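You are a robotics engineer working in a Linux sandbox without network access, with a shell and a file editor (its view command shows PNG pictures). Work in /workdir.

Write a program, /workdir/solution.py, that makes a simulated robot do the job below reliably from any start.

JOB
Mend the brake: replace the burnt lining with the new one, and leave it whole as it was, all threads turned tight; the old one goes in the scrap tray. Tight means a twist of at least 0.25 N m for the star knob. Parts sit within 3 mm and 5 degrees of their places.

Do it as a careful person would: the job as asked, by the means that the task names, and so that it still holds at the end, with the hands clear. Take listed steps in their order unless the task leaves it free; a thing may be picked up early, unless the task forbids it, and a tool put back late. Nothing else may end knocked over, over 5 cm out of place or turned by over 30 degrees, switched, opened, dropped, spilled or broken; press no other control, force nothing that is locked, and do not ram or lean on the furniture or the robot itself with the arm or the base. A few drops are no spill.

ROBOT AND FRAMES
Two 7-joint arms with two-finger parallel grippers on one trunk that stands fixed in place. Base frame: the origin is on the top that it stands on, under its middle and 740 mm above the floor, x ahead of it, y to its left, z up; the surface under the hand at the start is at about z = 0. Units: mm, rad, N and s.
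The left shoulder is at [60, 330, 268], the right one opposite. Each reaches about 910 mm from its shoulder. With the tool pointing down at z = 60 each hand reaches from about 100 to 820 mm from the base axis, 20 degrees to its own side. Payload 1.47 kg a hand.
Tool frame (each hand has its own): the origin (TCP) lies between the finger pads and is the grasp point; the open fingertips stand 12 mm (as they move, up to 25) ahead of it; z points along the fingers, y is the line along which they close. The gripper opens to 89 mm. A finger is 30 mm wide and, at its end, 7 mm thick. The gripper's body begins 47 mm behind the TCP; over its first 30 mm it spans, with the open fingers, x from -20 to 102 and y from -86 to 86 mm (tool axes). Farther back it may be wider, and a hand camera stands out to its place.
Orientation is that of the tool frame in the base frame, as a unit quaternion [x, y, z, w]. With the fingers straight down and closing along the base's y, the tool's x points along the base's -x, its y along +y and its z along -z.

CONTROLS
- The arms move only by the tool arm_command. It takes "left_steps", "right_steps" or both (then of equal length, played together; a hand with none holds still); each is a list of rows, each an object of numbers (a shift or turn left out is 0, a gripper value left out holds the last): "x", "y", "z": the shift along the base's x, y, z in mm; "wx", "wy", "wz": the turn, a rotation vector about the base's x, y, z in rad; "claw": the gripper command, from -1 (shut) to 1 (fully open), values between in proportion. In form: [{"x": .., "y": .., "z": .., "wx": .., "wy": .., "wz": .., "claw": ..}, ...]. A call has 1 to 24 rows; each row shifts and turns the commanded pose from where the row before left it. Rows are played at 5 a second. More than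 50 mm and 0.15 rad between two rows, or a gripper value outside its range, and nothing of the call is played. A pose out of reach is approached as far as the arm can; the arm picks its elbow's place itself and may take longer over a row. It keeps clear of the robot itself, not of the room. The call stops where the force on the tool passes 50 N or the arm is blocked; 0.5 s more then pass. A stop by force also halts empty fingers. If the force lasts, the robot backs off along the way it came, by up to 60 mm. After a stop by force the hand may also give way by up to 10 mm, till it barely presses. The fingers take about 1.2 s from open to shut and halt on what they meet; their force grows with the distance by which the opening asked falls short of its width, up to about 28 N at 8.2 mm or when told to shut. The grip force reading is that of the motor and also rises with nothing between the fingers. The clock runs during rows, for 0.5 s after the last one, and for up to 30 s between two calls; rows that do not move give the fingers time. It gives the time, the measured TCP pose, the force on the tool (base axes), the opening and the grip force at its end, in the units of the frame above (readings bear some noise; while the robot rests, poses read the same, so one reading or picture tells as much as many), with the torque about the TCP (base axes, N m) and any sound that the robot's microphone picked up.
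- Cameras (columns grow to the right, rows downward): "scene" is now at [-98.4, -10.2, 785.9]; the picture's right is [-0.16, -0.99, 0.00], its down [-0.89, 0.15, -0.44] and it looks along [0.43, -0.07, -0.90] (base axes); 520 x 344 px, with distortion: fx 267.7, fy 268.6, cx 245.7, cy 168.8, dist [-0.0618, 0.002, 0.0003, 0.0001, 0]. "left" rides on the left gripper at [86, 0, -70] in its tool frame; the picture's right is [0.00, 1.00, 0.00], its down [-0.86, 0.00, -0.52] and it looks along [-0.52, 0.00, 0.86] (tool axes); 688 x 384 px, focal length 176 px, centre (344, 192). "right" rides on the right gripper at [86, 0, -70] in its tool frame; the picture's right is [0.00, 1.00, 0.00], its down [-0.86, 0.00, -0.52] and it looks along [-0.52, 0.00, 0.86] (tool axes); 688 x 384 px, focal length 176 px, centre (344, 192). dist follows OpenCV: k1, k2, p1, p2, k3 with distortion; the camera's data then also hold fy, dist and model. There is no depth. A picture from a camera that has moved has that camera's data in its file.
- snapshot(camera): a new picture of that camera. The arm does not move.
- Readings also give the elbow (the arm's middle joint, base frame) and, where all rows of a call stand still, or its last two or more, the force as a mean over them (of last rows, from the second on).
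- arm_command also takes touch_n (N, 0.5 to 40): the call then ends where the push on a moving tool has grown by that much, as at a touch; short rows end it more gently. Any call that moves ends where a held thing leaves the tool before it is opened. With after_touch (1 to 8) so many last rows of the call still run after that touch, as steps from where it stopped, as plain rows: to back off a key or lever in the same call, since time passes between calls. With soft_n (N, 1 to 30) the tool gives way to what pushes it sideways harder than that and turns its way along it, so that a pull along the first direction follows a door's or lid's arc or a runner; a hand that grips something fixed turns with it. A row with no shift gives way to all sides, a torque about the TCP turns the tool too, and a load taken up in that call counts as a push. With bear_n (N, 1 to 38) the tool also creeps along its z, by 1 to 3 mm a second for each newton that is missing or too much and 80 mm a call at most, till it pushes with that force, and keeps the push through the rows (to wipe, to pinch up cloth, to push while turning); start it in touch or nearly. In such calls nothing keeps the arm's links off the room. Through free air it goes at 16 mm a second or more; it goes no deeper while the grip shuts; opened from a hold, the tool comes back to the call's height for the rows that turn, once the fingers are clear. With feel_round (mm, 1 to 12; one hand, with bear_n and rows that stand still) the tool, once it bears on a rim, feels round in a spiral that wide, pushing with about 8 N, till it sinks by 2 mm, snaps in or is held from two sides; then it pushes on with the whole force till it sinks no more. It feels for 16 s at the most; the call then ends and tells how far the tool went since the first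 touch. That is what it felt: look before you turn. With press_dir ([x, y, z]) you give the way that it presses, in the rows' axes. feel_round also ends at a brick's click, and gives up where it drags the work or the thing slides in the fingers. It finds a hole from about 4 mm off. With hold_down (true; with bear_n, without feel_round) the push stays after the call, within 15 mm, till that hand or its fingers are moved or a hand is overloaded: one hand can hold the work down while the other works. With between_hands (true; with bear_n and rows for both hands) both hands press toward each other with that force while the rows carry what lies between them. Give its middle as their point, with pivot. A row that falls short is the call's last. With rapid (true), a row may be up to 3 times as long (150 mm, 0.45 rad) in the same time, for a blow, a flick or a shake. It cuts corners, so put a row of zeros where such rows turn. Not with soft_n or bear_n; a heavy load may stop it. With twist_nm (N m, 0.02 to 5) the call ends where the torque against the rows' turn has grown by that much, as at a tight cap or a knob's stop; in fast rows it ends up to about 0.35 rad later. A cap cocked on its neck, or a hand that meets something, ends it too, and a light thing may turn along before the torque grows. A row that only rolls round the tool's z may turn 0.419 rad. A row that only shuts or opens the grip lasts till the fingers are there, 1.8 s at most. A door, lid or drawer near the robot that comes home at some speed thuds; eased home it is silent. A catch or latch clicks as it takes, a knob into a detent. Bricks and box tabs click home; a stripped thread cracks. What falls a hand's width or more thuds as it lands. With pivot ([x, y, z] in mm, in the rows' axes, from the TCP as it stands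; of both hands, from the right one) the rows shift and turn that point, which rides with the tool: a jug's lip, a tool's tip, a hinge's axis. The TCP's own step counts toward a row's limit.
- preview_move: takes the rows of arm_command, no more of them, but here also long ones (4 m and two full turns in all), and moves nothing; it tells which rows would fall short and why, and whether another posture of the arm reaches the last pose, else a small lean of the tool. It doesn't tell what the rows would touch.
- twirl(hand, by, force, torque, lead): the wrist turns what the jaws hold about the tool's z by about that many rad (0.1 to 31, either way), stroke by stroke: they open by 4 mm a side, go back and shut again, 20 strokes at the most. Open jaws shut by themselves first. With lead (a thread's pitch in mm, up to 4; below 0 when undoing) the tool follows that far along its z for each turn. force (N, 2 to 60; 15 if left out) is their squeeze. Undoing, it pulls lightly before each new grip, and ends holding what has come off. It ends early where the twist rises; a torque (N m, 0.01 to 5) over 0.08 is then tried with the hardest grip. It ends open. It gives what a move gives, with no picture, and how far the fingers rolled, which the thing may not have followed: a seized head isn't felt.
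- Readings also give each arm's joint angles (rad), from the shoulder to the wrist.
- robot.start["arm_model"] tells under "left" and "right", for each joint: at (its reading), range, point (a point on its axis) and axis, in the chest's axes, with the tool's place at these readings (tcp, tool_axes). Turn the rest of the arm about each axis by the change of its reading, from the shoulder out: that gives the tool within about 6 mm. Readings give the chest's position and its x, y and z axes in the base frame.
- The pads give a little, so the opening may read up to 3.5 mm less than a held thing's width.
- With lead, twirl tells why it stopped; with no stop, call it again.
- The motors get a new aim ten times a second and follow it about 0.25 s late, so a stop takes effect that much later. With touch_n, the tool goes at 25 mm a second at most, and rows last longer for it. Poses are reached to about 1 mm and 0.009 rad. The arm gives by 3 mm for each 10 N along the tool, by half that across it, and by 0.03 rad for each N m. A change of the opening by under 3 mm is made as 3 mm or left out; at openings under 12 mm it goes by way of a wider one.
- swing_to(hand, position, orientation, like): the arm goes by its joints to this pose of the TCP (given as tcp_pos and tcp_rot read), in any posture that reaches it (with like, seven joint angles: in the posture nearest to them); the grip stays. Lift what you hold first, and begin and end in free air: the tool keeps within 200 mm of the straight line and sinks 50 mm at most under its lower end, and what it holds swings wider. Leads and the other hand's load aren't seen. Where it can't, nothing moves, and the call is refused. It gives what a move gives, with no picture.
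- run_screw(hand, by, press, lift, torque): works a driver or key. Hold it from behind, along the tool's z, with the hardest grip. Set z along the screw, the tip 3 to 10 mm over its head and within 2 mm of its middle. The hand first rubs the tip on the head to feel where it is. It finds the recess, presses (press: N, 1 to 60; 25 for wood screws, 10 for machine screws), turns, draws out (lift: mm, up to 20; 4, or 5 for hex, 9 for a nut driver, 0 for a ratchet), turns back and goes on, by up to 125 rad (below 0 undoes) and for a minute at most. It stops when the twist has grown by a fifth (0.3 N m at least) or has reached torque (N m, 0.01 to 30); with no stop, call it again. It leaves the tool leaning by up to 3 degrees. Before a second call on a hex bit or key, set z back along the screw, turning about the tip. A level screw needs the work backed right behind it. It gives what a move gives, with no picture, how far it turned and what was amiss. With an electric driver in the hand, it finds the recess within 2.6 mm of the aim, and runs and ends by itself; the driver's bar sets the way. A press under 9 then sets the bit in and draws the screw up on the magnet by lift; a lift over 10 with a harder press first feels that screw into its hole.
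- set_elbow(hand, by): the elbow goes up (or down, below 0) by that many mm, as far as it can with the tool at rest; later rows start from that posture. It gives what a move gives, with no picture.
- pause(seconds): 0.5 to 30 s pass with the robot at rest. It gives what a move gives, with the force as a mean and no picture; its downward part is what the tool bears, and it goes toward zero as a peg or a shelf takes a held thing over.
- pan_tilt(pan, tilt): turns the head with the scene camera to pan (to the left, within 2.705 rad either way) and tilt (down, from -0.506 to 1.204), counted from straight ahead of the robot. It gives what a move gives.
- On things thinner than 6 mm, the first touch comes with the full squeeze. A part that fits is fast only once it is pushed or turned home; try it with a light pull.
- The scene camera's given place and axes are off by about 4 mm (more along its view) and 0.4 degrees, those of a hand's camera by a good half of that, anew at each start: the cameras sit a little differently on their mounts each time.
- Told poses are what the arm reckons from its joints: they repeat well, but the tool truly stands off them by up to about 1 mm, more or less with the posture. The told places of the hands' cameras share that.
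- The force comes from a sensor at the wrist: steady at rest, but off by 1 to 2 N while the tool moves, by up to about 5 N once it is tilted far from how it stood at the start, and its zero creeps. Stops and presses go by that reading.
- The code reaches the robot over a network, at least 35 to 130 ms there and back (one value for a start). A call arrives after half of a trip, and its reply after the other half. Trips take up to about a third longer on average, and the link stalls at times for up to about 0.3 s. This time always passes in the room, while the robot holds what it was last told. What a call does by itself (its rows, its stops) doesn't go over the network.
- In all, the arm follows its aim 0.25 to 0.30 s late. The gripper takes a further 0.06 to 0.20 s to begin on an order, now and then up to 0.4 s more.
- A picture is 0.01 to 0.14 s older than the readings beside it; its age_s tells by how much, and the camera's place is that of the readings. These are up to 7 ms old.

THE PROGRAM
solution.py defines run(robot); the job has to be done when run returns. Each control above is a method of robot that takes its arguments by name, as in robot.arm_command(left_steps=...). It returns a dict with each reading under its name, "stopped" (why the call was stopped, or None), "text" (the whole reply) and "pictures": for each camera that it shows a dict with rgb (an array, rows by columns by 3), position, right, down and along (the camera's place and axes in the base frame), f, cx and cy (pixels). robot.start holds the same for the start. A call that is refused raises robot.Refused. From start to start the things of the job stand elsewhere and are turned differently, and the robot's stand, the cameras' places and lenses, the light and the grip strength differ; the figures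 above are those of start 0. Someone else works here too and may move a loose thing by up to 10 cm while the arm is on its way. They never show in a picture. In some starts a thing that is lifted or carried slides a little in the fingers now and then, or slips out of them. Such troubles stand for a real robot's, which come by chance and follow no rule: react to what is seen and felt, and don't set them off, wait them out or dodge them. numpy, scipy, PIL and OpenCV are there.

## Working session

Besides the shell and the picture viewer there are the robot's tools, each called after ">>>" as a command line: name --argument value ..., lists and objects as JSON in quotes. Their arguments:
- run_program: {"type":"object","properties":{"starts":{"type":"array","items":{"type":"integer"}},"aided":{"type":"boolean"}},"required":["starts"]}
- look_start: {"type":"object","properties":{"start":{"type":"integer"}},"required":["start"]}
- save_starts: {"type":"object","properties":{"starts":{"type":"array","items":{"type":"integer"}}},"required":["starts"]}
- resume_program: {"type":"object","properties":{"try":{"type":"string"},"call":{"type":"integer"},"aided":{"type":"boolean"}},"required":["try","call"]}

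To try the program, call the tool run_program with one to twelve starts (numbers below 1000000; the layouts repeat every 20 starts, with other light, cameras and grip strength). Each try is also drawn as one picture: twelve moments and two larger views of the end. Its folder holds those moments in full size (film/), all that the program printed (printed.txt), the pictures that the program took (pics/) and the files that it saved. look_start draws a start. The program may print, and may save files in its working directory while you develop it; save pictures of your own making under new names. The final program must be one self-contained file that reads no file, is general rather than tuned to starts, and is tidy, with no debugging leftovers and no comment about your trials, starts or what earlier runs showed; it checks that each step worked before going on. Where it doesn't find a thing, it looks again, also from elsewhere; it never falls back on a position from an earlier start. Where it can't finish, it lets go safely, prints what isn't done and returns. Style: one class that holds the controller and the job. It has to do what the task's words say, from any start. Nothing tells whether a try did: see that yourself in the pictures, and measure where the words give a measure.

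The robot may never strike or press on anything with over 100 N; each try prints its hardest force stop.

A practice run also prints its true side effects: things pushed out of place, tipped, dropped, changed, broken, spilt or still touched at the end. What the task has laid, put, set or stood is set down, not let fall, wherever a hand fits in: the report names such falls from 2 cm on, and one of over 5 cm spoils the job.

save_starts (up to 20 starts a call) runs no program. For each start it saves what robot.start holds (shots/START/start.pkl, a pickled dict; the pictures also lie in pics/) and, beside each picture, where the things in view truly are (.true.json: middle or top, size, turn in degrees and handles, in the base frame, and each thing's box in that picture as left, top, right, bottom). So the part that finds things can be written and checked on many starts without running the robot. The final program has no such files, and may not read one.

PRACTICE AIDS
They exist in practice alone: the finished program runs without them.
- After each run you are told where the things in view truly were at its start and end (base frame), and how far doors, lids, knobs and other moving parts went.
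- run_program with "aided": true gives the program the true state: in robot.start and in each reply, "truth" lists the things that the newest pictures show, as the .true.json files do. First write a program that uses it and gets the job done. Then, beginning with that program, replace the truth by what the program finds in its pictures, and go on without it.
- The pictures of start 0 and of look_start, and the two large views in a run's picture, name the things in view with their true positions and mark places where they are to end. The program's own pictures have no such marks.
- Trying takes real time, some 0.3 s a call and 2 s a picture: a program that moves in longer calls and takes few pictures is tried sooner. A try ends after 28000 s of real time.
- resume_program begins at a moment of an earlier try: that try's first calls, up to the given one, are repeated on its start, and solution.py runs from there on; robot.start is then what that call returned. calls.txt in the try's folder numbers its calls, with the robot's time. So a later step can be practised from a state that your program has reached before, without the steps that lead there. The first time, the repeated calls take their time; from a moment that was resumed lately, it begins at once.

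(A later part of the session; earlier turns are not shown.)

>>> run_program --starts '[210,211,212,213,214,215,216,217,218,219,220,221]'

```text
start 210: the program ran to its end; ended at 655 s after 395 calls; force stops 0; side effects: none; picture: runs/079_start210/film.png
truly, at the start (base frame, mm): lining middle [268.0, 143.0, 6.0], turned 127.0 degrees; brake disc middle [310.0, 50.0, 58.0], turned -90.0 degrees; lining middle [322.0, 50.0, 69.0], turned -90.0 degrees; spring plate middle [310.0, 50.0, 91.0], turned -90.0 degrees; star knob middle [310.0, 50.0, 119.0], turned -90.0 degrees; burnt lining middle [322.0, 50.0, 46.0], turned -90.0 degrees; scrap top [202.0, -193.0, 4.0], turned -87.0 degrees; scrap tray middle [202.0, -193.0, 13.0], turned -87.0 degrees; brake leaflet middle [690.0, -4.0, 133.0], turned -93.0 degrees
truly, at the end (base frame, mm): lining middle [321.0, 50.0, 46.0], turned -90.0 degrees; brake disc middle [310.0, 50.0, 57.0], turned -90.0 degrees; lining middle [321.0, 50.0, 69.0], turned -90.0 degrees; spring plate middle [310.0, 50.0, 91.0], turned -91.0 degrees; star knob middle [310.0, 50.0, 119.0], turned 82.0 degrees; burnt lining middle [202.0, -194.0, 10.0], turned -178.0 degrees; scrap top [202.0, -193.0, 4.0], turned -87.0 degrees; scrap tray middle [202.0, -193.0, 13.0], turned -87.0 degrees
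Trying again: the fingers missed the new lining.
The brake is mended.
mount [-2.7   2.49 -1.59] [0.13 0.08 0.04] pictures 54 cpu 80

start 211: the program ran to its end; ended at 591 s after 354 calls; force stops 0; side effects: none; picture: runs/079_start211/film.png
truly, at the start (base frame, mm): lining middle [327.0, 181.0, 6.0], turned 130.0 degrees; brake disc middle [310.0, 50.0, 58.0], turned -90.0 degrees; lining middle [322.0, 50.0, 69.0], turned -90.0 degrees; spring plate middle [310.0, 50.0, 91.0], turned -90.0 degrees; star knob middle [310.0, 50.0, 119.0], turned -90.0 degrees; burnt lining middle [322.0, 50.0, 46.0], turned -90.0 degrees; scrap top [308.0, -149.0, 4.0], turned -124.0 degrees; scrap tray middle [308.0, -149.0, 13.0], turned -124.0 degrees; brake leaflet middle [620.0, -53.0, 133.0], turned -84.0 degrees
truly, at the end (base frame, mm): lining middle [321.0, 50.0, 46.0], turned -90.0 degrees; brake disc middle [310.0, 50.0, 57.0], turned -89.0 degrees; lining middle [322.0, 50.0, 69.0], turned -90.0 degrees; spring plate middle [310.0, 49.0, 91.0], turned -106.0 degrees; star knob middle [310.0, 50.0, 119.0], turned 91.0 degrees; burnt lining middle [308.0, -149.0, 10.0], turned -124.0 degrees; scrap top [308.0, -149.0, 4.0], turned -124.0 degrees; scrap tray middle [308.0, -149.0, 13.0], turned -124.0 degrees; brake leaflet middle [620.0, -53.0, 133.0], turned -84.0 degrees
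The brake is mended.
mount [-2.19  0.87 -4.54] [0.3  0.06 0.04] pictures 47 cpu 56

start 212: the program ran to its end; ended at 648 s after 392 calls; force stops 0; side effects: none; picture: runs/079_start212/film.png
truly, at the start (base frame, mm): lining middle [209.0, 369.0, 6.0], turned -63.0 degrees; brake disc middle [260.0, 50.0, 58.0], turned -90.0 degrees; lining middle [272.0, 50.0, 69.0], turned -90.0 degrees; spring plate middle [260.0, 50.0, 91.0], turned -90.0 degrees; star knob middle [260.0, 50.0, 119.0], turned -90.0 degrees; burnt lining middle [272.0, 50.0, 46.0], turned -90.0 degrees; scrap top [224.0, -209.0, 4.0], turned -113.0 degrees; brake leaflet middle [541.0, -54.0, 133.0], turned -90.0 degrees; scrap tray middle [224.0, -209.0, 13.0], turned -113.0 degrees
truly, at the end (base frame, mm): lining middle [271.0, 50.0, 46.0], turned -90.0 degrees; brake disc middle [260.0, 50.0, 57.0], turned -90.0 degrees; lining middle [272.0, 49.0, 69.0], turned -90.0 degrees; spring plate middle [259.0, 49.0, 91.0], turned -107.0 degrees; star knob middle [260.0, 50.0, 119.0], turned 74.0 degrees; burnt lining middle [223.0, -210.0, 10.0], turned -114.0 degrees; scrap top [224.0, -209.0, 4.0], turned -113.0 degrees; brake leaflet middle [541.0, -54.0, 133.0], turned -90.0 degrees; scrap tray middle [224.0, -209.0, 13.0], turned -113.0 degrees
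Trying again: the fingers missed the brake disc.
The brake is mended.
mount [-0.33  1.74 -1.25] [ 0.15 -0.05 -0.04] pictures 54 cpu 61

start 213: the program ran to its end; ended at 635 s after 402 calls; force stops 0; side effects: none; picture: runs/079_start213/film.png
truly, at the start (base frame, mm): lining middle [333.0, 169.0, 6.0], turned 140.0 degrees; brake disc middle [310.0, 50.0, 58.0], turned -90.0 degrees; lining middle [322.0, 50.0, 69.0], turned -90.0 degrees; spring plate middle [310.0, 50.0, 91.0], turned -90.0 degrees; star knob middle [310.0, 50.0, 119.0], turned -90.0 degrees; burnt lining middle [322.0, 50.0, 46.0], turned -90.0 degrees; scrap top [384.0, -162.0, 4.0], turned -58.0 degrees; scrap tray middle [384.0, -162.0, 13.0], turned -58.0 degrees; brake leaflet middle [629.0, 105.0, 133.0], turned -99.0 degrees
truly, at the end (base frame, mm): lining middle [321.0, 50.0, 46.0], turned -90.0 degrees; brake disc middle [310.0, 50.0, 57.0], turned -92.0 degrees; lining middle [322.0, 50.0, 69.0], turned -90.0 degrees; spring plate middle [311.0, 50.0, 91.0], turned -62.0 degrees; star knob middle [310.0, 50.0, 119.0], turned 88.0 degrees; burnt lining middle [385.0, -163.0, 10.0], turned -148.0 degrees; scrap top [384.0, -162.0, 4.0], turned -58.0 degrees; scrap tray middle [384.0, -162.0, 13.0], turned -58.0 degrees; brake leaflet middle [629.0, 105.0, 133.0], turned -99.0 degrees
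Trying again: the upper lining is not where it was.
The brake is mended.
mount [1.48 2.15 0.62] [ 0.26 -0.02 -0.02] pictures 55 cpu 59

start 214: the program ran to its end; ended at 775 s after 494 calls; force stops 0; side effects: none; picture: runs/079_start214/film.png
truly, at the start (base frame, mm): lining middle [171.0, 241.0, 6.0], turned 21.0 degrees; brake disc middle [310.0, 50.0, 58.0], turned -90.0 degrees; lining middle [322.0, 50.0, 69.0], turned -90.0 degrees; spring plate middle [310.0, 50.0, 91.0], turned -90.0 degrees; star knob middle [310.0, 50.0, 119.0], turned -90.0 degrees; burnt lining middle [322.0, 50.0, 46.0], turned -90.0 degrees; scrap top [315.0, -266.0, 4.0], turned -111.0 degrees; brake leaflet middle [602.0, -58.0, 133.0], turned -104.0 degrees; scrap tray middle [315.0, -266.0, 13.0], turned -111.0 degrees
truly, at the end (base frame, mm): lining middle [322.0, 50.0, 46.0], turned -90.0 degrees; brake disc middle [310.0, 50.0, 57.0], turned -92.0 degrees; lining middle [322.0, 50.0, 69.0], turned -90.0 degrees; spring plate middle [310.0, 50.0, 91.0], turned -60.0 degrees; star knob middle [310.0, 50.0, 119.0], turned 78.0 degrees; burnt lining middle [316.0, -266.0, 10.0], turned -111.0 degrees; scrap top [315.0, -266.0, 4.0], turned -111.0 degrees; brake leaflet middle [602.0, -58.0, 133.0], turned -104.0 degrees
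Trying again: the new lining slipped out of the fingers.
Trying again: the spring plate does not go down to its seat.
The brake is mended.
mount [ 1.84  0.41 -0.05] [0.12 0.19 0.09] pictures 71 cpu 66

start 215: the program ran to its end; ended at 613 s after 396 calls; force stops 0; side effects: none; picture: runs/079_start215/film.png
truly, at the start (base frame, mm): lining middle [451.0, 112.0, 6.0], turned 155.0 degrees; brake disc middle [310.0, 50.0, 58.0], turned -90.0 degrees; lining middle [322.0, 50.0, 69.0], turned -90.0 degrees; spring plate middle [310.0, 50.0, 91.0], turned -90.0 degrees; star knob middle [310.0, 50.0, 119.0], turned -90.0 degrees; burnt lining middle [322.0, 50.0, 46.0], turned -90.0 degrees; scrap top [239.0, -112.0, 4.0], turned -118.0 degrees; scrap tray middle [239.0, -112.0, 13.0], turned -118.0 degrees; brake leaflet middle [659.0, 181.0, 133.0], turned -97.0 degrees
truly, at the end (base frame, mm): lining middle [322.0, 50.0, 46.0], turned -89.0 degrees; brake disc middle [310.0, 50.0, 57.0], turned -91.0 degrees; lining middle [321.0, 50.0, 69.0], turned -90.0 degrees; spring plate middle [311.0, 50.0, 91.0], turned -88.0 degrees; star knob middle [310.0, 50.0, 119.0], turned 75.0 degrees; burnt lining middle [240.0, -114.0, 10.0], turned -118.0 degrees; scrap top [239.0, -112.0, 4.0], turned -118.0 degrees; scrap tray middle [239.0, -112.0, 13.0], turned -118.0 degrees
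Trying again: the fingers missed the new lining.
The brake is mended.
mount [1.61 0.85 1.53] [0.13 0.16 0.07] pictures 56 cpu 58

start 216: the program ran to its end; ended at 646 s after 389 calls; force stops 0; side effects: none; picture: runs/079_start216/film.png
truly, at the start (base frame, mm): lining middle [261.0, 235.0, 6.0], turned 103.0 degrees; brake disc middle [310.0, 50.0, 58.0], turned -90.0 degrees; lining middle [322.0, 50.0, 69.0], turned -90.0 degrees; spring plate middle [310.0, 50.0, 91.0], turned -90.0 degrees; star knob middle [310.0, 50.0, 119.0], turned -90.0 degrees; burnt lining middle [322.0, 50.0, 46.0], turned -90.0 degrees; scrap top [289.0, -231.0, 4.0], turned -78.0 degrees; brake leaflet middle [575.0, 4.0, 133.0], turned -109.0 degrees; scrap tray middle [289.0, -231.0, 13.0], turned -78.0 degrees
truly, at the end (base frame, mm): lining middle [321.0, 50.0, 46.0], turned -90.0 degrees; brake disc middle [310.0, 50.0, 57.0], turned -91.0 degrees; lining middle [321.0, 50.0, 69.0], turned -90.0 degrees; spring plate middle [310.0, 50.0, 91.0], turned -61.0 degrees; star knob middle [310.0, 50.0, 119.0], turned -120.0 degrees; burnt lining middle [289.0, -233.0, 10.0], turned -168.0 degrees; scrap top [289.0, -231.0, 4.0], turned -78.0 degrees; brake leaflet middle [575.0, 4.0, 133.0], turned -109.0 degrees; scrap tray middle [289.0, -231.0, 13.0], turned -78.0 degrees
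Trying again: the fingers missed the upper lining.
The brake is mended.
mount [-0.81  1.54 -1.93] [ 0.22 -0.08 -0.11] pictures 51 cpu 78

start 217: the program ran to its end; ended at 713 s after 435 calls; force stops 0; side effects: none; picture: runs/079_start217/film.png
truly, at the start (base frame, mm): lining middle [154.0, 241.0, 6.0], turned -36.0 degrees; brake disc middle [310.0, 50.0, 58.0], turned -90.0 degrees; lining middle [322.0, 50.0, 69.0], turned -90.0 degrees; spring plate middle [310.0, 50.0, 91.0], turned -90.0 degrees; star knob middle [310.0, 50.0, 119.0], turned -90.0 degrees; burnt lining middle [322.0, 50.0, 46.0], turned -90.0 degrees; scrap top [214.0, -167.0, 4.0], turned -96.0 degrees; scrap tray middle [214.0, -167.0, 13.0], turned -96.0 degrees; brake leaflet middle [624.0, 61.0, 133.0], turned -103.0 degrees
truly, at the end (base frame, mm): lining middle [322.0, 50.0, 46.0], turned -90.0 degrees; brake disc middle [310.0, 50.0, 57.0], turned -89.0 degrees; lining middle [322.0, 50.0, 69.0], turned -90.0 degrees; spring plate middle [310.0, 49.0, 91.0], turned -88.0 degrees; star knob middle [310.0, 50.0, 119.0], turned 85.0 degrees; burnt lining middle [214.0, -169.0, 10.0], turned 173.0 degrees; scrap top [214.0, -167.0, 4.0], turned -96.0 degrees; brake leaflet middle [624.0, 61.0, 133.0], turned -103.0 degrees; scrap tray middle [214.0, -167.0, 13.0], turned -96.0 degrees
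Trying again: the star knob slipped out of the fingers.
Trying again: the upper lining slipped out of the fingers.
The brake is mended.
mount [-0.54 -0.37  1.26] [0.04 0.12 0.06] pictures 61 cpu 76

start 218: the program ran to its end; ended at 633 s after 394 calls; force stops 0; side effects: none; picture: runs/079_start218/film.png
truly, at the start (base frame, mm): lining middle [200.0, 266.0, 6.0], turned 8.0 degrees; brake disc middle [310.0, 150.0, 58.0], turned -90.0 degrees; lining middle [322.0, 150.0, 69.0], turned -90.0 degrees; spring plate middle [310.0, 150.0, 91.0], turned -90.0 degrees; star knob middle [310.0, 150.0, 119.0], turned -90.0 degrees; burnt lining middle [322.0, 150.0, 46.0], turned -90.0 degrees; scrap top [366.0, -163.0, 4.0], turned -127.0 degrees; brake leaflet middle [582.0, 214.0, 133.0], turned -75.0 degrees; scrap tray middle [366.0, -163.0, 13.0], turned -127.0 degrees
truly, at the end (base frame, mm): lining middle [321.0, 150.0, 46.0], turned -91.0 degrees; brake disc middle [310.0, 150.0, 57.0], turned -90.0 degrees; lining middle [322.0, 150.0, 69.0], turned -90.0 degrees; spring plate middle [311.0, 150.0, 91.0], turned -90.0 degrees; star knob middle [310.0, 150.0, 119.0], turned 82.0 degrees; burnt lining middle [366.0, -164.0, 10.0], turned 165.0 degrees; scrap top [366.0, -163.0, 4.0], turned -127.0 degrees; brake leaflet middle [582.0, 214.0, 133.0], turned -75.0 degrees
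Trying again: the spring plate slipped out of the fingers.
The brake is mended.
mount [ 0.9   1.7  -0.66] [ 0.38 -0.09 -0.1 ] pictures 54 cpu 56

start 219: the program ran to its end; ended at 608 s after 378 calls; force stops 0; side effects: none; picture: runs/079_start219/film.png
truly, at the start (base frame, mm): lining middle [403.0, 138.0, 6.0], turned -35.0 degrees; brake disc middle [310.0, 150.0, 58.0], turned -90.0 degrees; lining middle [322.0, 150.0, 69.0], turned -90.0 degrees; spring plate middle [310.0, 150.0, 91.0], turned -90.0 degrees; star knob middle [310.0, 150.0, 119.0], turned -90.0 degrees; burnt lining middle [322.0, 150.0, 46.0], turned -90.0 degrees; scrap top [301.0, -140.0, 4.0], turned -114.0 degrees; brake leaflet middle [640.0, 201.0, 133.0], turned -77.0 degrees; scrap tray middle [301.0, -140.0, 13.0], turned -114.0 degrees
truly, at the end (base frame, mm): lining middle [322.0, 150.0, 46.0], turned -90.0 degrees; brake disc middle [310.0, 150.0, 57.0], turned -89.0 degrees; lining middle [321.0, 150.0, 69.0], turned -90.0 degrees; spring plate middle [310.0, 149.0, 91.0], turned -135.0 degrees; star knob middle [310.0, 150.0, 119.0], turned 73.0 degrees; burnt lining middle [301.0, -141.0, 10.0], turned -114.0 degrees; scrap top [301.0, -140.0, 4.0], turned -114.0 degrees; brake leaflet middle [640.0, 201.0, 133.0], turned -77.0 degrees
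The brake is mended.
mount [ 2.05  0.83 -3.55] [0.43 0.14 0.11] pictures 49 cpu 51

start 220: the program ran to its end; ended at 632 s after 376 calls; force stops 0; side effects: none; picture: runs/079_start220/film.png
truly, at the start (base frame, mm): lining middle [195.0, 112.0, 6.0], turned 125.0 degrees; brake disc middle [310.0, 100.0, 58.0], turned -90.0 degrees; lining middle [322.0, 100.0, 69.0], turned -90.0 degrees; spring plate middle [310.0, 100.0, 91.0], turned -90.0 degrees; star knob middle [310.0, 100.0, 119.0], turned -90.0 degrees; burnt lining middle [322.0, 100.0, 46.0], turned -90.0 degrees; scrap top [358.0, -197.0, 4.0], turned -107.0 degrees; brake leaflet middle [572.0, 149.0, 133.0], turned -103.0 degrees; scrap tray middle [358.0, -197.0, 13.0], turned -107.0 degrees
truly, at the end (base frame, mm): lining middle [321.0, 100.0, 46.0], turned -90.0 degrees; brake disc middle [310.0, 100.0, 57.0], turned 0.0 degrees; lining middle [322.0, 100.0, 69.0], turned -90.0 degrees; spring plate middle [311.0, 100.0, 91.0], turned -86.0 degrees; star knob middle [310.0, 100.0, 119.0], turned 71.0 degrees; burnt lining middle [359.0, -198.0, 10.0], turned -107.0 degrees; scrap top [358.0, -197.0, 4.0], turned -107.0 degrees; brake leaflet middle [572.0, 149.0, 133.0], turned -103.0 degrees
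The brake is mended.
mount [-2.58  0.82  3.16] [0.15 0.02 0.02] pictures 51 cpu 55

start 221: the program ran to its end; ended at 626 s after 385 calls; force stops 0; side effects: none; picture: runs/079_start221/film.png
truly, at the start (base frame, mm): lining middle [279.0, 207.0, 6.0], turned 61.0 degrees; brake disc middle [310.0, 50.0, 58.0], turned -90.0 degrees; lining middle [322.0, 50.0, 69.0], turned -90.0 degrees; spring plate middle [310.0, 50.0, 91.0], turned -90.0 degrees; star knob middle [310.0, 50.0, 119.0], turned -90.0 degrees; burnt lining middle [322.0, 50.0, 46.0], turned -90.0 degrees; scrap top [454.0, -218.0, 4.0], turned -73.0 degrees; scrap tray middle [454.0, -218.0, 13.0], turned -73.0 degrees; brake leaflet middle [642.0, 112.0, 133.0], turned -104.0 degrees
truly, at the end (base frame, mm): lining middle [321.0, 50.0, 46.0], turned -90.0 degrees; brake disc middle [310.0, 50.0, 57.0], turned -90.0 degrees; lining middle [322.0, 50.0, 69.0], turned -90.0 degrees; spring plate middle [310.0, 49.0, 91.0], turned -60.0 degrees; star knob middle [310.0, 50.0, 119.0], turned 83.0 degrees; burnt lining middle [455.0, -218.0, 10.0], turned -96.0 degrees; scrap top [454.0, -218.0, 4.0], turned -73.0 degrees; brake leaflet middle [642.0, 112.0, 133.0], turned -104.0 degrees
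Trying again: the spring plate slipped out of the fingers.
The brake is mended.
mount [-1.71 -0.3  -3.68] [ 0.1  -0.04 -0.02] pictures 53 cpu 57
```

```bash
cd /workdir && cp final_079.py solution.py && wc -l solution.py && sed -n 1,420p solution.py
```

```text
1628 solution.py
"""Replace the burnt lining of the brake.

The left hand unscrews the star knob, lays out the parts above the burnt lining, sets that lining
down in the scrap tray, threads the new lining and the parts back on and screws the knob tight.
All things are found by fitting models of their edges to the pictures of the hand's camera.
"""
from functools import cached_property

import cv2
import numpy as np
from scipy import ndimage
from scipy.spatial import cKDTree
from scipy.spatial.transform import Rotation

UP = np.array([0.0, 0.0, 1.0])


# ---------------------------------------------------------------- poses (4 x 4, mm and rad)

def rigid(shift=(0, 0, 0), turn=(0, 0, 0)):
    pose = np.eye(4)
    pose[:3, :3] = cv2.Rodrigues(np.array(turn, float))[0]
    pose[:3, 3] = shift
    return pose


def upright(x, y, z=0.0, yaw=0.0):
    return rigid((x, y, z), (0, 0, yaw))


def pointing_down(x, y, z, yaw=0.0, pitch=0.0):
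    """Tool pose with the fingers down. At yaw 0 the hand camera is on the robot's side; pitch raises it."""
    return upright(x, y, z, yaw) @ rigid(turn=(0, np.pi + pitch, 0))


def moved(pose, shift=(0, 0, 0), turn=(0, 0, 0)):
    """The pose shifted, and turned about its own origin, in base axes."""
    result = rigid(turn=turn) @ pose
    result[:3, 3] = pose[:3, 3] + shift
    return result


def raised(pose, by):
    return moved(pose, by * UP)


def inverse(pose):
    return np.linalg.inv(pose)


def apply(pose, points):
    return np.asarray(points, float) @ pose[:3, :3].T + pose[:3, 3]


def turn_of(pose):
    return Rotation.from_matrix(pose[:3, :3]).as_rotvec()


def difference(target, pose):
    """Shift and turn, in base axes, that take pose to target."""
    return target[:3, 3] - pose[:3, 3], turn_of(target @ inverse(pose))


def wrap(angle, period=2 * np.pi):
    return (angle + period / 2) % period - period / 2


def yaw_of(pose):
    """Heading of a part's x axis."""
    return np.arctan2(pose[1, 0], pose[0, 0])


def yaw_and_lean(tool):
    """A tool's orientation as a yaw from pointing down, followed by a lean about a level axis."""
    lean = unit(np.cross(-UP, tool[:3, 2])) * np.arccos(np.clip(-tool[2, 2], -1, 1))
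    level = rigid(turn=-lean) @ tool
    return np.arctan2(-level[0, 1], level[1, 1]), lean


def tilt_of(pose):
    return np.arccos(np.clip(pose[2, 2], -1, 1))


def unit(vectors):
    return vectors / np.maximum(np.linalg.norm(vectors, axis=-1, keepdims=True), 1e-9)


def norm(vector):
    return float(np.linalg.norm(vector))


def grid(*axes):
    """All combinations of the values given for each coordinate, one to a row."""
    return np.stack(np.meshgrid(*axes, indexing="ij"), -1).reshape(-1, len(axes)).astype(float)


def span(reach, step):
    count = int(round(reach / step))
    return step * np.arange(-count, count + 1)


def thinned(arrays, count):
    pick = np.linspace(0, len(arrays[0]) - 1, min(count, len(arrays[0]))).astype(int)
    return [array[pick] for array in arrays]


# ---------------------------------------------------------------- shapes

def circle(radius, x=0.0, y=0.0, lobes=0, depth=0.0, count=None):
    angle = np.linspace(0, 2 * np.pi, count or int(np.clip(4 * radius, 24, 100)), endpoint=False)
    reach = radius - depth * (1 - np.cos(lobes * angle)) / 2
    return np.c_[x + reach * np.cos(angle), y + reach * np.sin(angle)]


def box(x0, x1, y0, y1):
    return np.array([[x0, y0], [x1, y0], [x1, y1], [x0, y1]], float)


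class Solid:
    """A prism along z with rounded edges; outline and hole are star-shaped polygons.

    weight: how much its edges count in a picture. dark: they hardly show against its own body.
    """

    def __init__(self, outline, z0, z1, hole=None, bevel=0.4, hole_bevel=0.05, weight=1.0, dark=False):
        self.z0, self.z1, self.weight, self.dark = z0, z1, weight, dark
        self.outline, self.hole = outline, hole
        self.middle = outline.mean(0)
        self.radius = np.linalg.norm(outline - self.middle, axis=1).max()
        self.outer = self._polar(outline)
        self.inner = None if hole is None else self._polar(hole)
        rims = self._rims(outline, bevel)
        if hole is not None:
            rims += self._rims(hole[::-1], hole_bevel)[:2]
        self.edges = np.concatenate(rims)

    def _polar(self, polygon):
        share = np.linspace(0, 1, 1 + 160 // len(polygon), endpoint=False)[None, :, None]
        points = polygon[:, None] * (1 - share) + np.roll(polygon, -1, 0)[:, None] * share
        points = points.reshape(-1, 2) - self.middle
        return np.interp(np.linspace(-np.pi, np.pi, 361), np.arctan2(points[:, 1], points[:, 0]),
                         np.linalg.norm(points, axis=1), period=2 * np.pi)

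    def _rims(self, polygon, bevel):
        """Edge samples as rows: centre of the rounding, the two faces' normals, bevel, weight."""
        sides = np.roll(polygon, -1, 0) - polygon
        lengths = np.linalg.norm(sides, axis=1)
        normals = np.c_[sides[:, 1], -sides[:, 0], np.zeros(len(sides))] / lengths[:, None]
        counts = np.maximum(1, (lengths / 1.9).astype(int))
        side = np.repeat(np.arange(len(sides)), counts)
        share = np.concatenate([(np.arange(n) + 0.5) / n for n in counts])
        points = polygon[side] + sides[side] * share[:, None]

        def rows(places, first, second):
            first, second = np.broadcast_arrays(first, second, places)[:2]
            return np.c_[places - bevel * (first + second), first, second,
                         np.tile([bevel, self.weight], (len(places), 1))]

        rims = [rows(np.c_[points, np.full(len(points), z)], normals[side], face)
                for z, face in ((self.z1, UP), (self.z0, -UP))]
        if len(polygon) == 4:
            heights = np.arange(self.z0 + 1, self.z1 - 0.9, 2.0)
            rims += [rows(np.c_[np.tile(corner, (len(heights), 1)), heights], normals[i - 1], normals[i])
                     for i, corner in enumerate(polygon)]
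        return rims

    def flanks(self, eye):
        """Edge samples along the two outlines of a roundish solid, as seen from eye."""
        heights = np.arange(self.z0 + 1.5, self.z1 - 1.4, 2.0)
        sight = eye[:2] - self.middle
        if len(self.outline) == 4 or not len(heights) or norm(sight) < 1.2 * self.radius:
            return np.zeros((0, 11))
        front, rows = np.r_[unit(sight), 0], []
        for across in np.cross(UP, front), np.cross(front, UP):
            corner = self.outline[(unit(self.outline - eye[:2]) @ across[:2]).argmax()]
            normals = np.r_[unit(across + 3 * front), unit(across - 3 * front)]
            rows += [np.r_[corner, z, normals, 0, self.weight] for z in heights]
        return np.array(rows)

    def holds(self, points, skin=0.0):
        """Whether points lie within the outline, and not in the hole, by more than skin."""
        flat = points[..., :2] - self.middle
        sector = np.rint(np.degrees(np.arctan2(flat[..., 1], flat[..., 0])) + 180).astype(int)
        reach = np.hypot(flat[..., 0], flat[..., 1])
        inside = reach < self.outer[sector] - skin
        return inside if self.inner is None else inside & (reach > self.inner[sector] + skin)

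    def hides(self, points, eye, skin=0.5):
        """Whether the solid lies between each point and the eye."""
        rays = eye - points
        rise = np.where(np.abs(rays[:, 2]) < 1e-6, 1e-6, rays[:, 2])
        slab = np.sort([(self.z0 + skin - points[:, 2]) / rise, (self.z1 - skin - points[:, 2]) / rise], axis=0)
        flat, run = points[:, :2] - self.middle, np.maximum((rays[:, :2] ** 2).sum(1), 1e-9)
        nearest = -(flat * rays[:, :2]).sum(1) / run
        half = np.sqrt(np.maximum(nearest ** 2 - ((flat ** 2).sum(1) - self.radius ** 2) / run, 0))
        first = np.maximum(np.maximum(slab[0], nearest - half), 0)
        last = np.minimum(np.minimum(slab[1], nearest + half), 1)
        hidden = last > first
        if hidden.any():
            along = np.linspace(first[hidden], last[hidden], 14)[..., None]
            hidden[hidden] = self.holds(points[hidden] + along * rays[hidden], skin).any(0)
        return hidden


def hidden_by(bodies, points, eye):
    """Which points are hidden from eye by bodies, given as (solids, pose)."""
    hidden = np.zeros(len(points), bool)
    for solids, pose in bodies:
        back = inverse(pose)
        own_points, own_eye = apply(back, points), apply(back, eye)
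        for solid in solids:
            hidden |= solid.hides(own_points, own_eye)
    return hidden


def visible_edges(solids, pose, eye, others=()):
    """Points, tangents and weights of the edges that eye sees, in the body's own frame."""
    own_eye = apply(inverse(pose), eye)
    shown = [solid for solid in solids if solid.weight]
    rows = np.concatenate([solid.edges for solid in shown] + [solid.flanks(own_eye) for solid in shown])
    centre, first, second, bevel, weight = rows[:, :3], rows[:, 3:6], rows[:, 6:9], rows[:, 9:10], rows[:, 10]
    sight = unit(own_eye - centre)
    facing = np.stack([(first * sight).sum(1), (second * sight).sum(1)])
    outline = facing.min(0) < 0.15
    tangent, between = unit(np.cross(first, second)), unit(first + second)
    grazing = unit(np.cross(tangent, sight))
    grazing *= np.sign((grazing * between).sum(1))[:, None]
    points = centre + bevel * np.where(outline[:, None], grazing, between)
    keep = facing.max(0) > 0.05
    dark = all(solid.dark for solid in solids)
    if dark:
        outline &= ~hidden_by([(solids, np.eye(4))], points + 0.5 * grazing - 60 * sight, own_eye)
    weight = np.where(outline | (bevel[:, 0] < 0.1), weight, (0.15 if dark else 0.3) * weight)
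    points, tangent, weight = points[keep], tangent[keep], weight[keep]
    seen = ~hidden_by([(solids, pose), *others], apply(pose, points), eye)
    return points[seen], tangent[seen], weight[seen]


# ---------------------------------------------------------------- pictures

class Picture:
    """One camera picture, with the camera's pose and whatever of the robot blocks its view."""

    def __init__(self, data, mount=np.eye(4), blockers=()):
        self.rgb = np.asarray(data["rgb"], np.float32)
        self.told = np.eye(4)
        axes = np.c_[data["right"], data["down"], data["along"]]
        self.told[:3, :3], self.told[:3, 3] = Rotation.from_matrix(axes).as_matrix(), data["position"]
        self.pose = self.told @ mount
        self.focal = np.array([data["f"], data.get("fy", data["f"])])
        self.centre = np.array([data["cx"], data["cy"]]) - 0.5
        self.dist = np.array(data.get("dist", np.zeros(5)), float)
        self.blockers = list(blockers)
        self.smooth = cv2.GaussianBlur(self.rgb, (0, 0), 0.6)
        self.contrast = np.median(self.rgb) / 14

    @property
    def eye(self):
        return self.pose[:3, 3]

    def project(self, points, pose=None):
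        pose = self.pose if pose is None else pose
        own = (np.asarray(points, float) - pose[:3, 3]) @ pose[:3, :3]
        flat = own[..., :2] / np.maximum(own[..., 2:], 1e-3)
        if self.dist.any():
            k1, k2, p1, p2, k3 = self.dist
            x, y = flat[..., 0], flat[..., 1]
            square = np.minimum(x * x + y * y, 3.0)
            radial = 1 + square * (k1 + square * (k2 + square * k3))
            flat = np.stack([x * radial + 2 * p1 * x * y + p2 * (square + 2 * x * x),
                             y * radial + p1 * (square + 2 * y * y) + 2 * p2 * x * y], -1)
        return flat * self.focal + self.centre

    def within(self, pixels, margin=2):
        return ((pixels > margin) & (pixels < np.array(self.rgb.shape[1::-1]) - 1 - margin)).all(-1)

    def colours(self, pixels):
        pixels = np.clip(pixels, -10, 2000).astype(np.float32)
        return cv2.remap(self.smooth, pixels[..., 0], pixels[..., 1], cv2.INTER_LINEAR,
                         borderMode=cv2.BORDER_REPLICATE)

    def sees(self, points, others=()):
        ahead = (points - self.eye) @ self.pose[:3, 2] > 10
        return ahead & self.within(self.project(points)) & ~hidden_by([*self.blockers, *others], points, self.eye)

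    @cached_property
    def tints(self):
        """Each pixel's red, blue (both against green) and brightness, as logarithms against the table's."""
        table = grid(np.arange(140, 460, 12), np.arange(-300, 330, 12), [0])
        logs, pixels = np.log(self.smooth + 4), self.project(table[self.sees(table)])
        logs = logs - np.median(self.sample(logs, pixels) if len(pixels) > 20 else logs.reshape(-1, 3), axis=0)
        return np.dstack([logs[..., 0] - logs[..., 1], logs[..., 2] - logs[..., 1], logs.mean(2)])

    @staticmethod
    def sample(image, pixels):
        place = np.rint(np.clip(pixels, 0, np.array(image.shape[1::-1]) - 1)).astype(int)
        return image[place[..., 1], place[..., 0]]

    def coloured(self, colour, points):
        pixels = self.project(points)
        tints = self.sample(self.tints, pixels)
        return np.any([((tints > low) & (tints < high)).all(-1) for low, high in colour], axis=0) & self.within(pixels)

    @cached_property
    def edge_maps(self):
        """How clearly (0 to 1) an edge passes near each pixel, for eight directions of its normal."""
        across, down = (cv2.Sobel(self.smooth, cv2.CV_32F, *order) / (8 * self.contrast) for order in ((1, 0), (0, 1)))
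        slopes = [np.linalg.norm(across * np.cos(angle) + down * np.sin(angle), axis=2)
                  for angle in np.arange(8, dtype=np.float32) * np.float32(np.pi / 8)]
        clear = [np.maximum(slopes[i] - 1.3 * slopes[(i + 4) % 8], 0) for i in range(8)]
        return np.dstack([cv2.GaussianBlur(each / (each + 1.0), (0, 0), 0.7) for each in clear])

    def edge_scores(self, points, tangents, shifts):
        """How clearly each edge point shows, with all of them moved by each of the shifts."""
        places = points + shifts[:, None]
        pixels = self.project(places)
        run = self.project(places + tangents) - pixels
        direction = np.rint(np.arctan2(run[..., 0], -run[..., 1]) * 8 / np.pi).astype(int) % 8
        place = np.rint(np.clip(pixels, 0, np.array(self.rgb.shape[1::-1]) - 1)).astype(int)
        return self.edge_maps[place[..., 1], place[..., 0], direction]

    def outline(self, solids, pose, others=()):
        """Visible edge points of a body with their pixels, their normals in the picture and their weights."""
        points, tangents, weights = visible_edges(solids, pose, self.eye, [*self.blockers, *others])
        pixels = self.project(apply(pose, points))
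        run = self.project(apply(pose, points + tangents)) - pixels
        normals = unit(run[:, ::-1] * [1, -1])
        weights = weights * np.minimum(1, 1.5 * np.linalg.norm(run, axis=1))
        depths = np.linalg.norm(apply(pose, points) - self.eye, axis=1)
        first, second = cKDTree(pixels).query_pairs(2.5, output_type="ndarray").T
        crowded = ((np.abs((normals[first] * normals[second]).sum(1)) > 0.85)
                   & (np.abs(depths[first] - depths[second]) > 3))
        weights[np.where(depths[first] > depths[second], first, second)[crowded]] *= 0.1
        keep = self.within(pixels, 4)
        return points[keep], pixels[keep], normals[keep], weights[keep]

    def edge_profiles(self, pixels, normals, reach):
        """Edge strength along each normal, in quarter pixels from -reach to reach."""
        offsets = np.arange(-reach - 0.5, reach + 0.51, 0.25)
        line = pixels[:, None] + offsets[None, :, None] * normals[:, None]
        side = (normals[:, ::-1] * [1, -1])[:, None]
        colours = sum(self.colours(line + k * side) for k in (-0.8, 0, 0.8)) / 3
        return offsets[2:-2], np.linalg.norm(colours[:, 4:] - colours[:, :-4], axis=2) / self.contrast

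    def find_edges(self, pixels, normals, spread):
        """Offset along each normal to the likeliest edge, and how clear that edge is (0 to 1)."""
        offsets, strength = self.edge_profiles(pixels, normals, np.ceil(2 * spread + 0.5))
        strength = ndimage.gaussian_filter1d(strength, 1.0, axis=1)
        before, middle, after = strength[:, :-2], strength[:, 1:-1], strength[:, 2:]
        merit = np.sqrt(middle) * np.exp(-0.5 * (offsets[1:-1] / spread) ** 2) * ((middle >= before) & (middle > after))
        pick = np.arange(len(pixels)), merit.argmax(1)
        bend = np.minimum(before[pick] - 2 * middle[pick] + after[pick], -1e-6)
        fine = np.clip(0.5 * (before[pick] - after[pick]) / bend, -0.5, 0.5)
        clear = np.where(merit[pick] > 0, middle[pick] ** 2 / (middle[pick] ** 2 + 2.5 ** 2), 0)
        return offsets[1:-1][pick[1]] + 0.25 * fine, clear


def fit_edges(sights, layout, slack, spreads=(3, 2, 1.5, 1, 0.8, 0.8)):
    """Least-squares fit of edge models to pictures.

    sights: (picture, solids, others) for each body in each picture. layout(values) gives each
    sight's camera pose and body pose; slack is how far each value is expected to lie from zero.
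    Returns the values and the share of the edges that were found in their place.
    """
    slack = np.asarray(slack, float)
    values, share = np.zeros(len(slack)), 0.0
    for spread in spreads:
        matches = []
        for (picture, solids, others), (camera, pose) in zip(sights, layout(values)):
            picture.pose = camera
            points, pixels, normals, weights = picture.outline(solids, pose, others)
            offsets, clear = picture.find_edges(pixels, normals, spread) if len(points) else (weights, weights)
            matches.append((picture, points, pixels + offsets[:, None] * normals, normals, weights, clear))
        weights, clear = (np.concatenate([match[i] for match in matches]) for i in (4, 5))
        if len(weights) < 20:
            return values, 0.0

        def misses(trial):
            return np.concatenate([((picture.project(apply(pose, points), camera) - found) * normals).sum(1)
                                   for (picture, points, found, normals, _, _), (camera, pose)
                                   in zip(matches, layout(trial))])

        miss = misses(values)
        slopes = np.stack([(misses(values + 1e-3 * step) - miss) / 1e-3 for step in np.diag(slack)], 1)
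        change = np.zeros(len(slack))
        for _ in range(6):
            rest = miss + slopes @ change
            trust = weights * clear / (1 + (rest / (0.45 * spread)) ** 2) ** 2
            change = -np.linalg.solve(slopes.T @ (trust[:, None] * slopes) + np.eye(len(slack)),
                                      slopes.T @ (trust * miss) + values / slack)
        values = values + change * slack
        share = (weights * (clear > 0.2) * (np.abs(miss + slopes @ change) < 0.7)).sum() / weights.sum()
    return values, share


# ---------------------------------------------------------------- the things of the job

STUD_TOP = 117.0
SHAFT_TOP = 70.8
PLATE_MIDDLE = 8.1
PITCH = 1.5
FORK_WIDTH, FORK_MIDDLE = 20.0, 41.0

# The angles, in degrees, at which a fallen part may lean on the stud and on the table.
COCKS = 7, 14, 22, 31
TUMBLES = (12, 25, 38, 52), (70, 90), (109, 130), (150, 166, 180)

# Colours as ranges of Picture.tints, each with its lower and upper bounds.
ORANGE = [((0.02, -1.6, -2.2), (0.8, 0.1, 0.8))]
YELLOW = [((-0.3, -4.0, -2.0), (0.25, -0.08, 0.9)), ((-0.3, -4.0, 0.35), (-0.04, 0.2, 1.2))]
STEEL = [((-0.6, 0.05, -1.2), (0.12, 0.8, 1.3))]
BLACK = [((-0.6, 0.06, -3.5), (0.13, 0.8, 0.9)), ((-0.6, -0.5, -3.5), (0.4, 0.8, -0.9))]
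BLUE = [((-1.5, 0.2, -1.5), (-0.1, 2.0, 0.9))]
RED = [((0.14, -2.0, -2.5), (3.0, 0.6, 0.8))]
WOOD = [((-0.13, -0.4, -1.0), (0.2, 0.22, 0.35)), ((-0.04, -0.4, 0.35), (0.2, 0.22, 0.7))]


class Thing:
    """A thing's shape and colour, and its pose once it has been seen.
```

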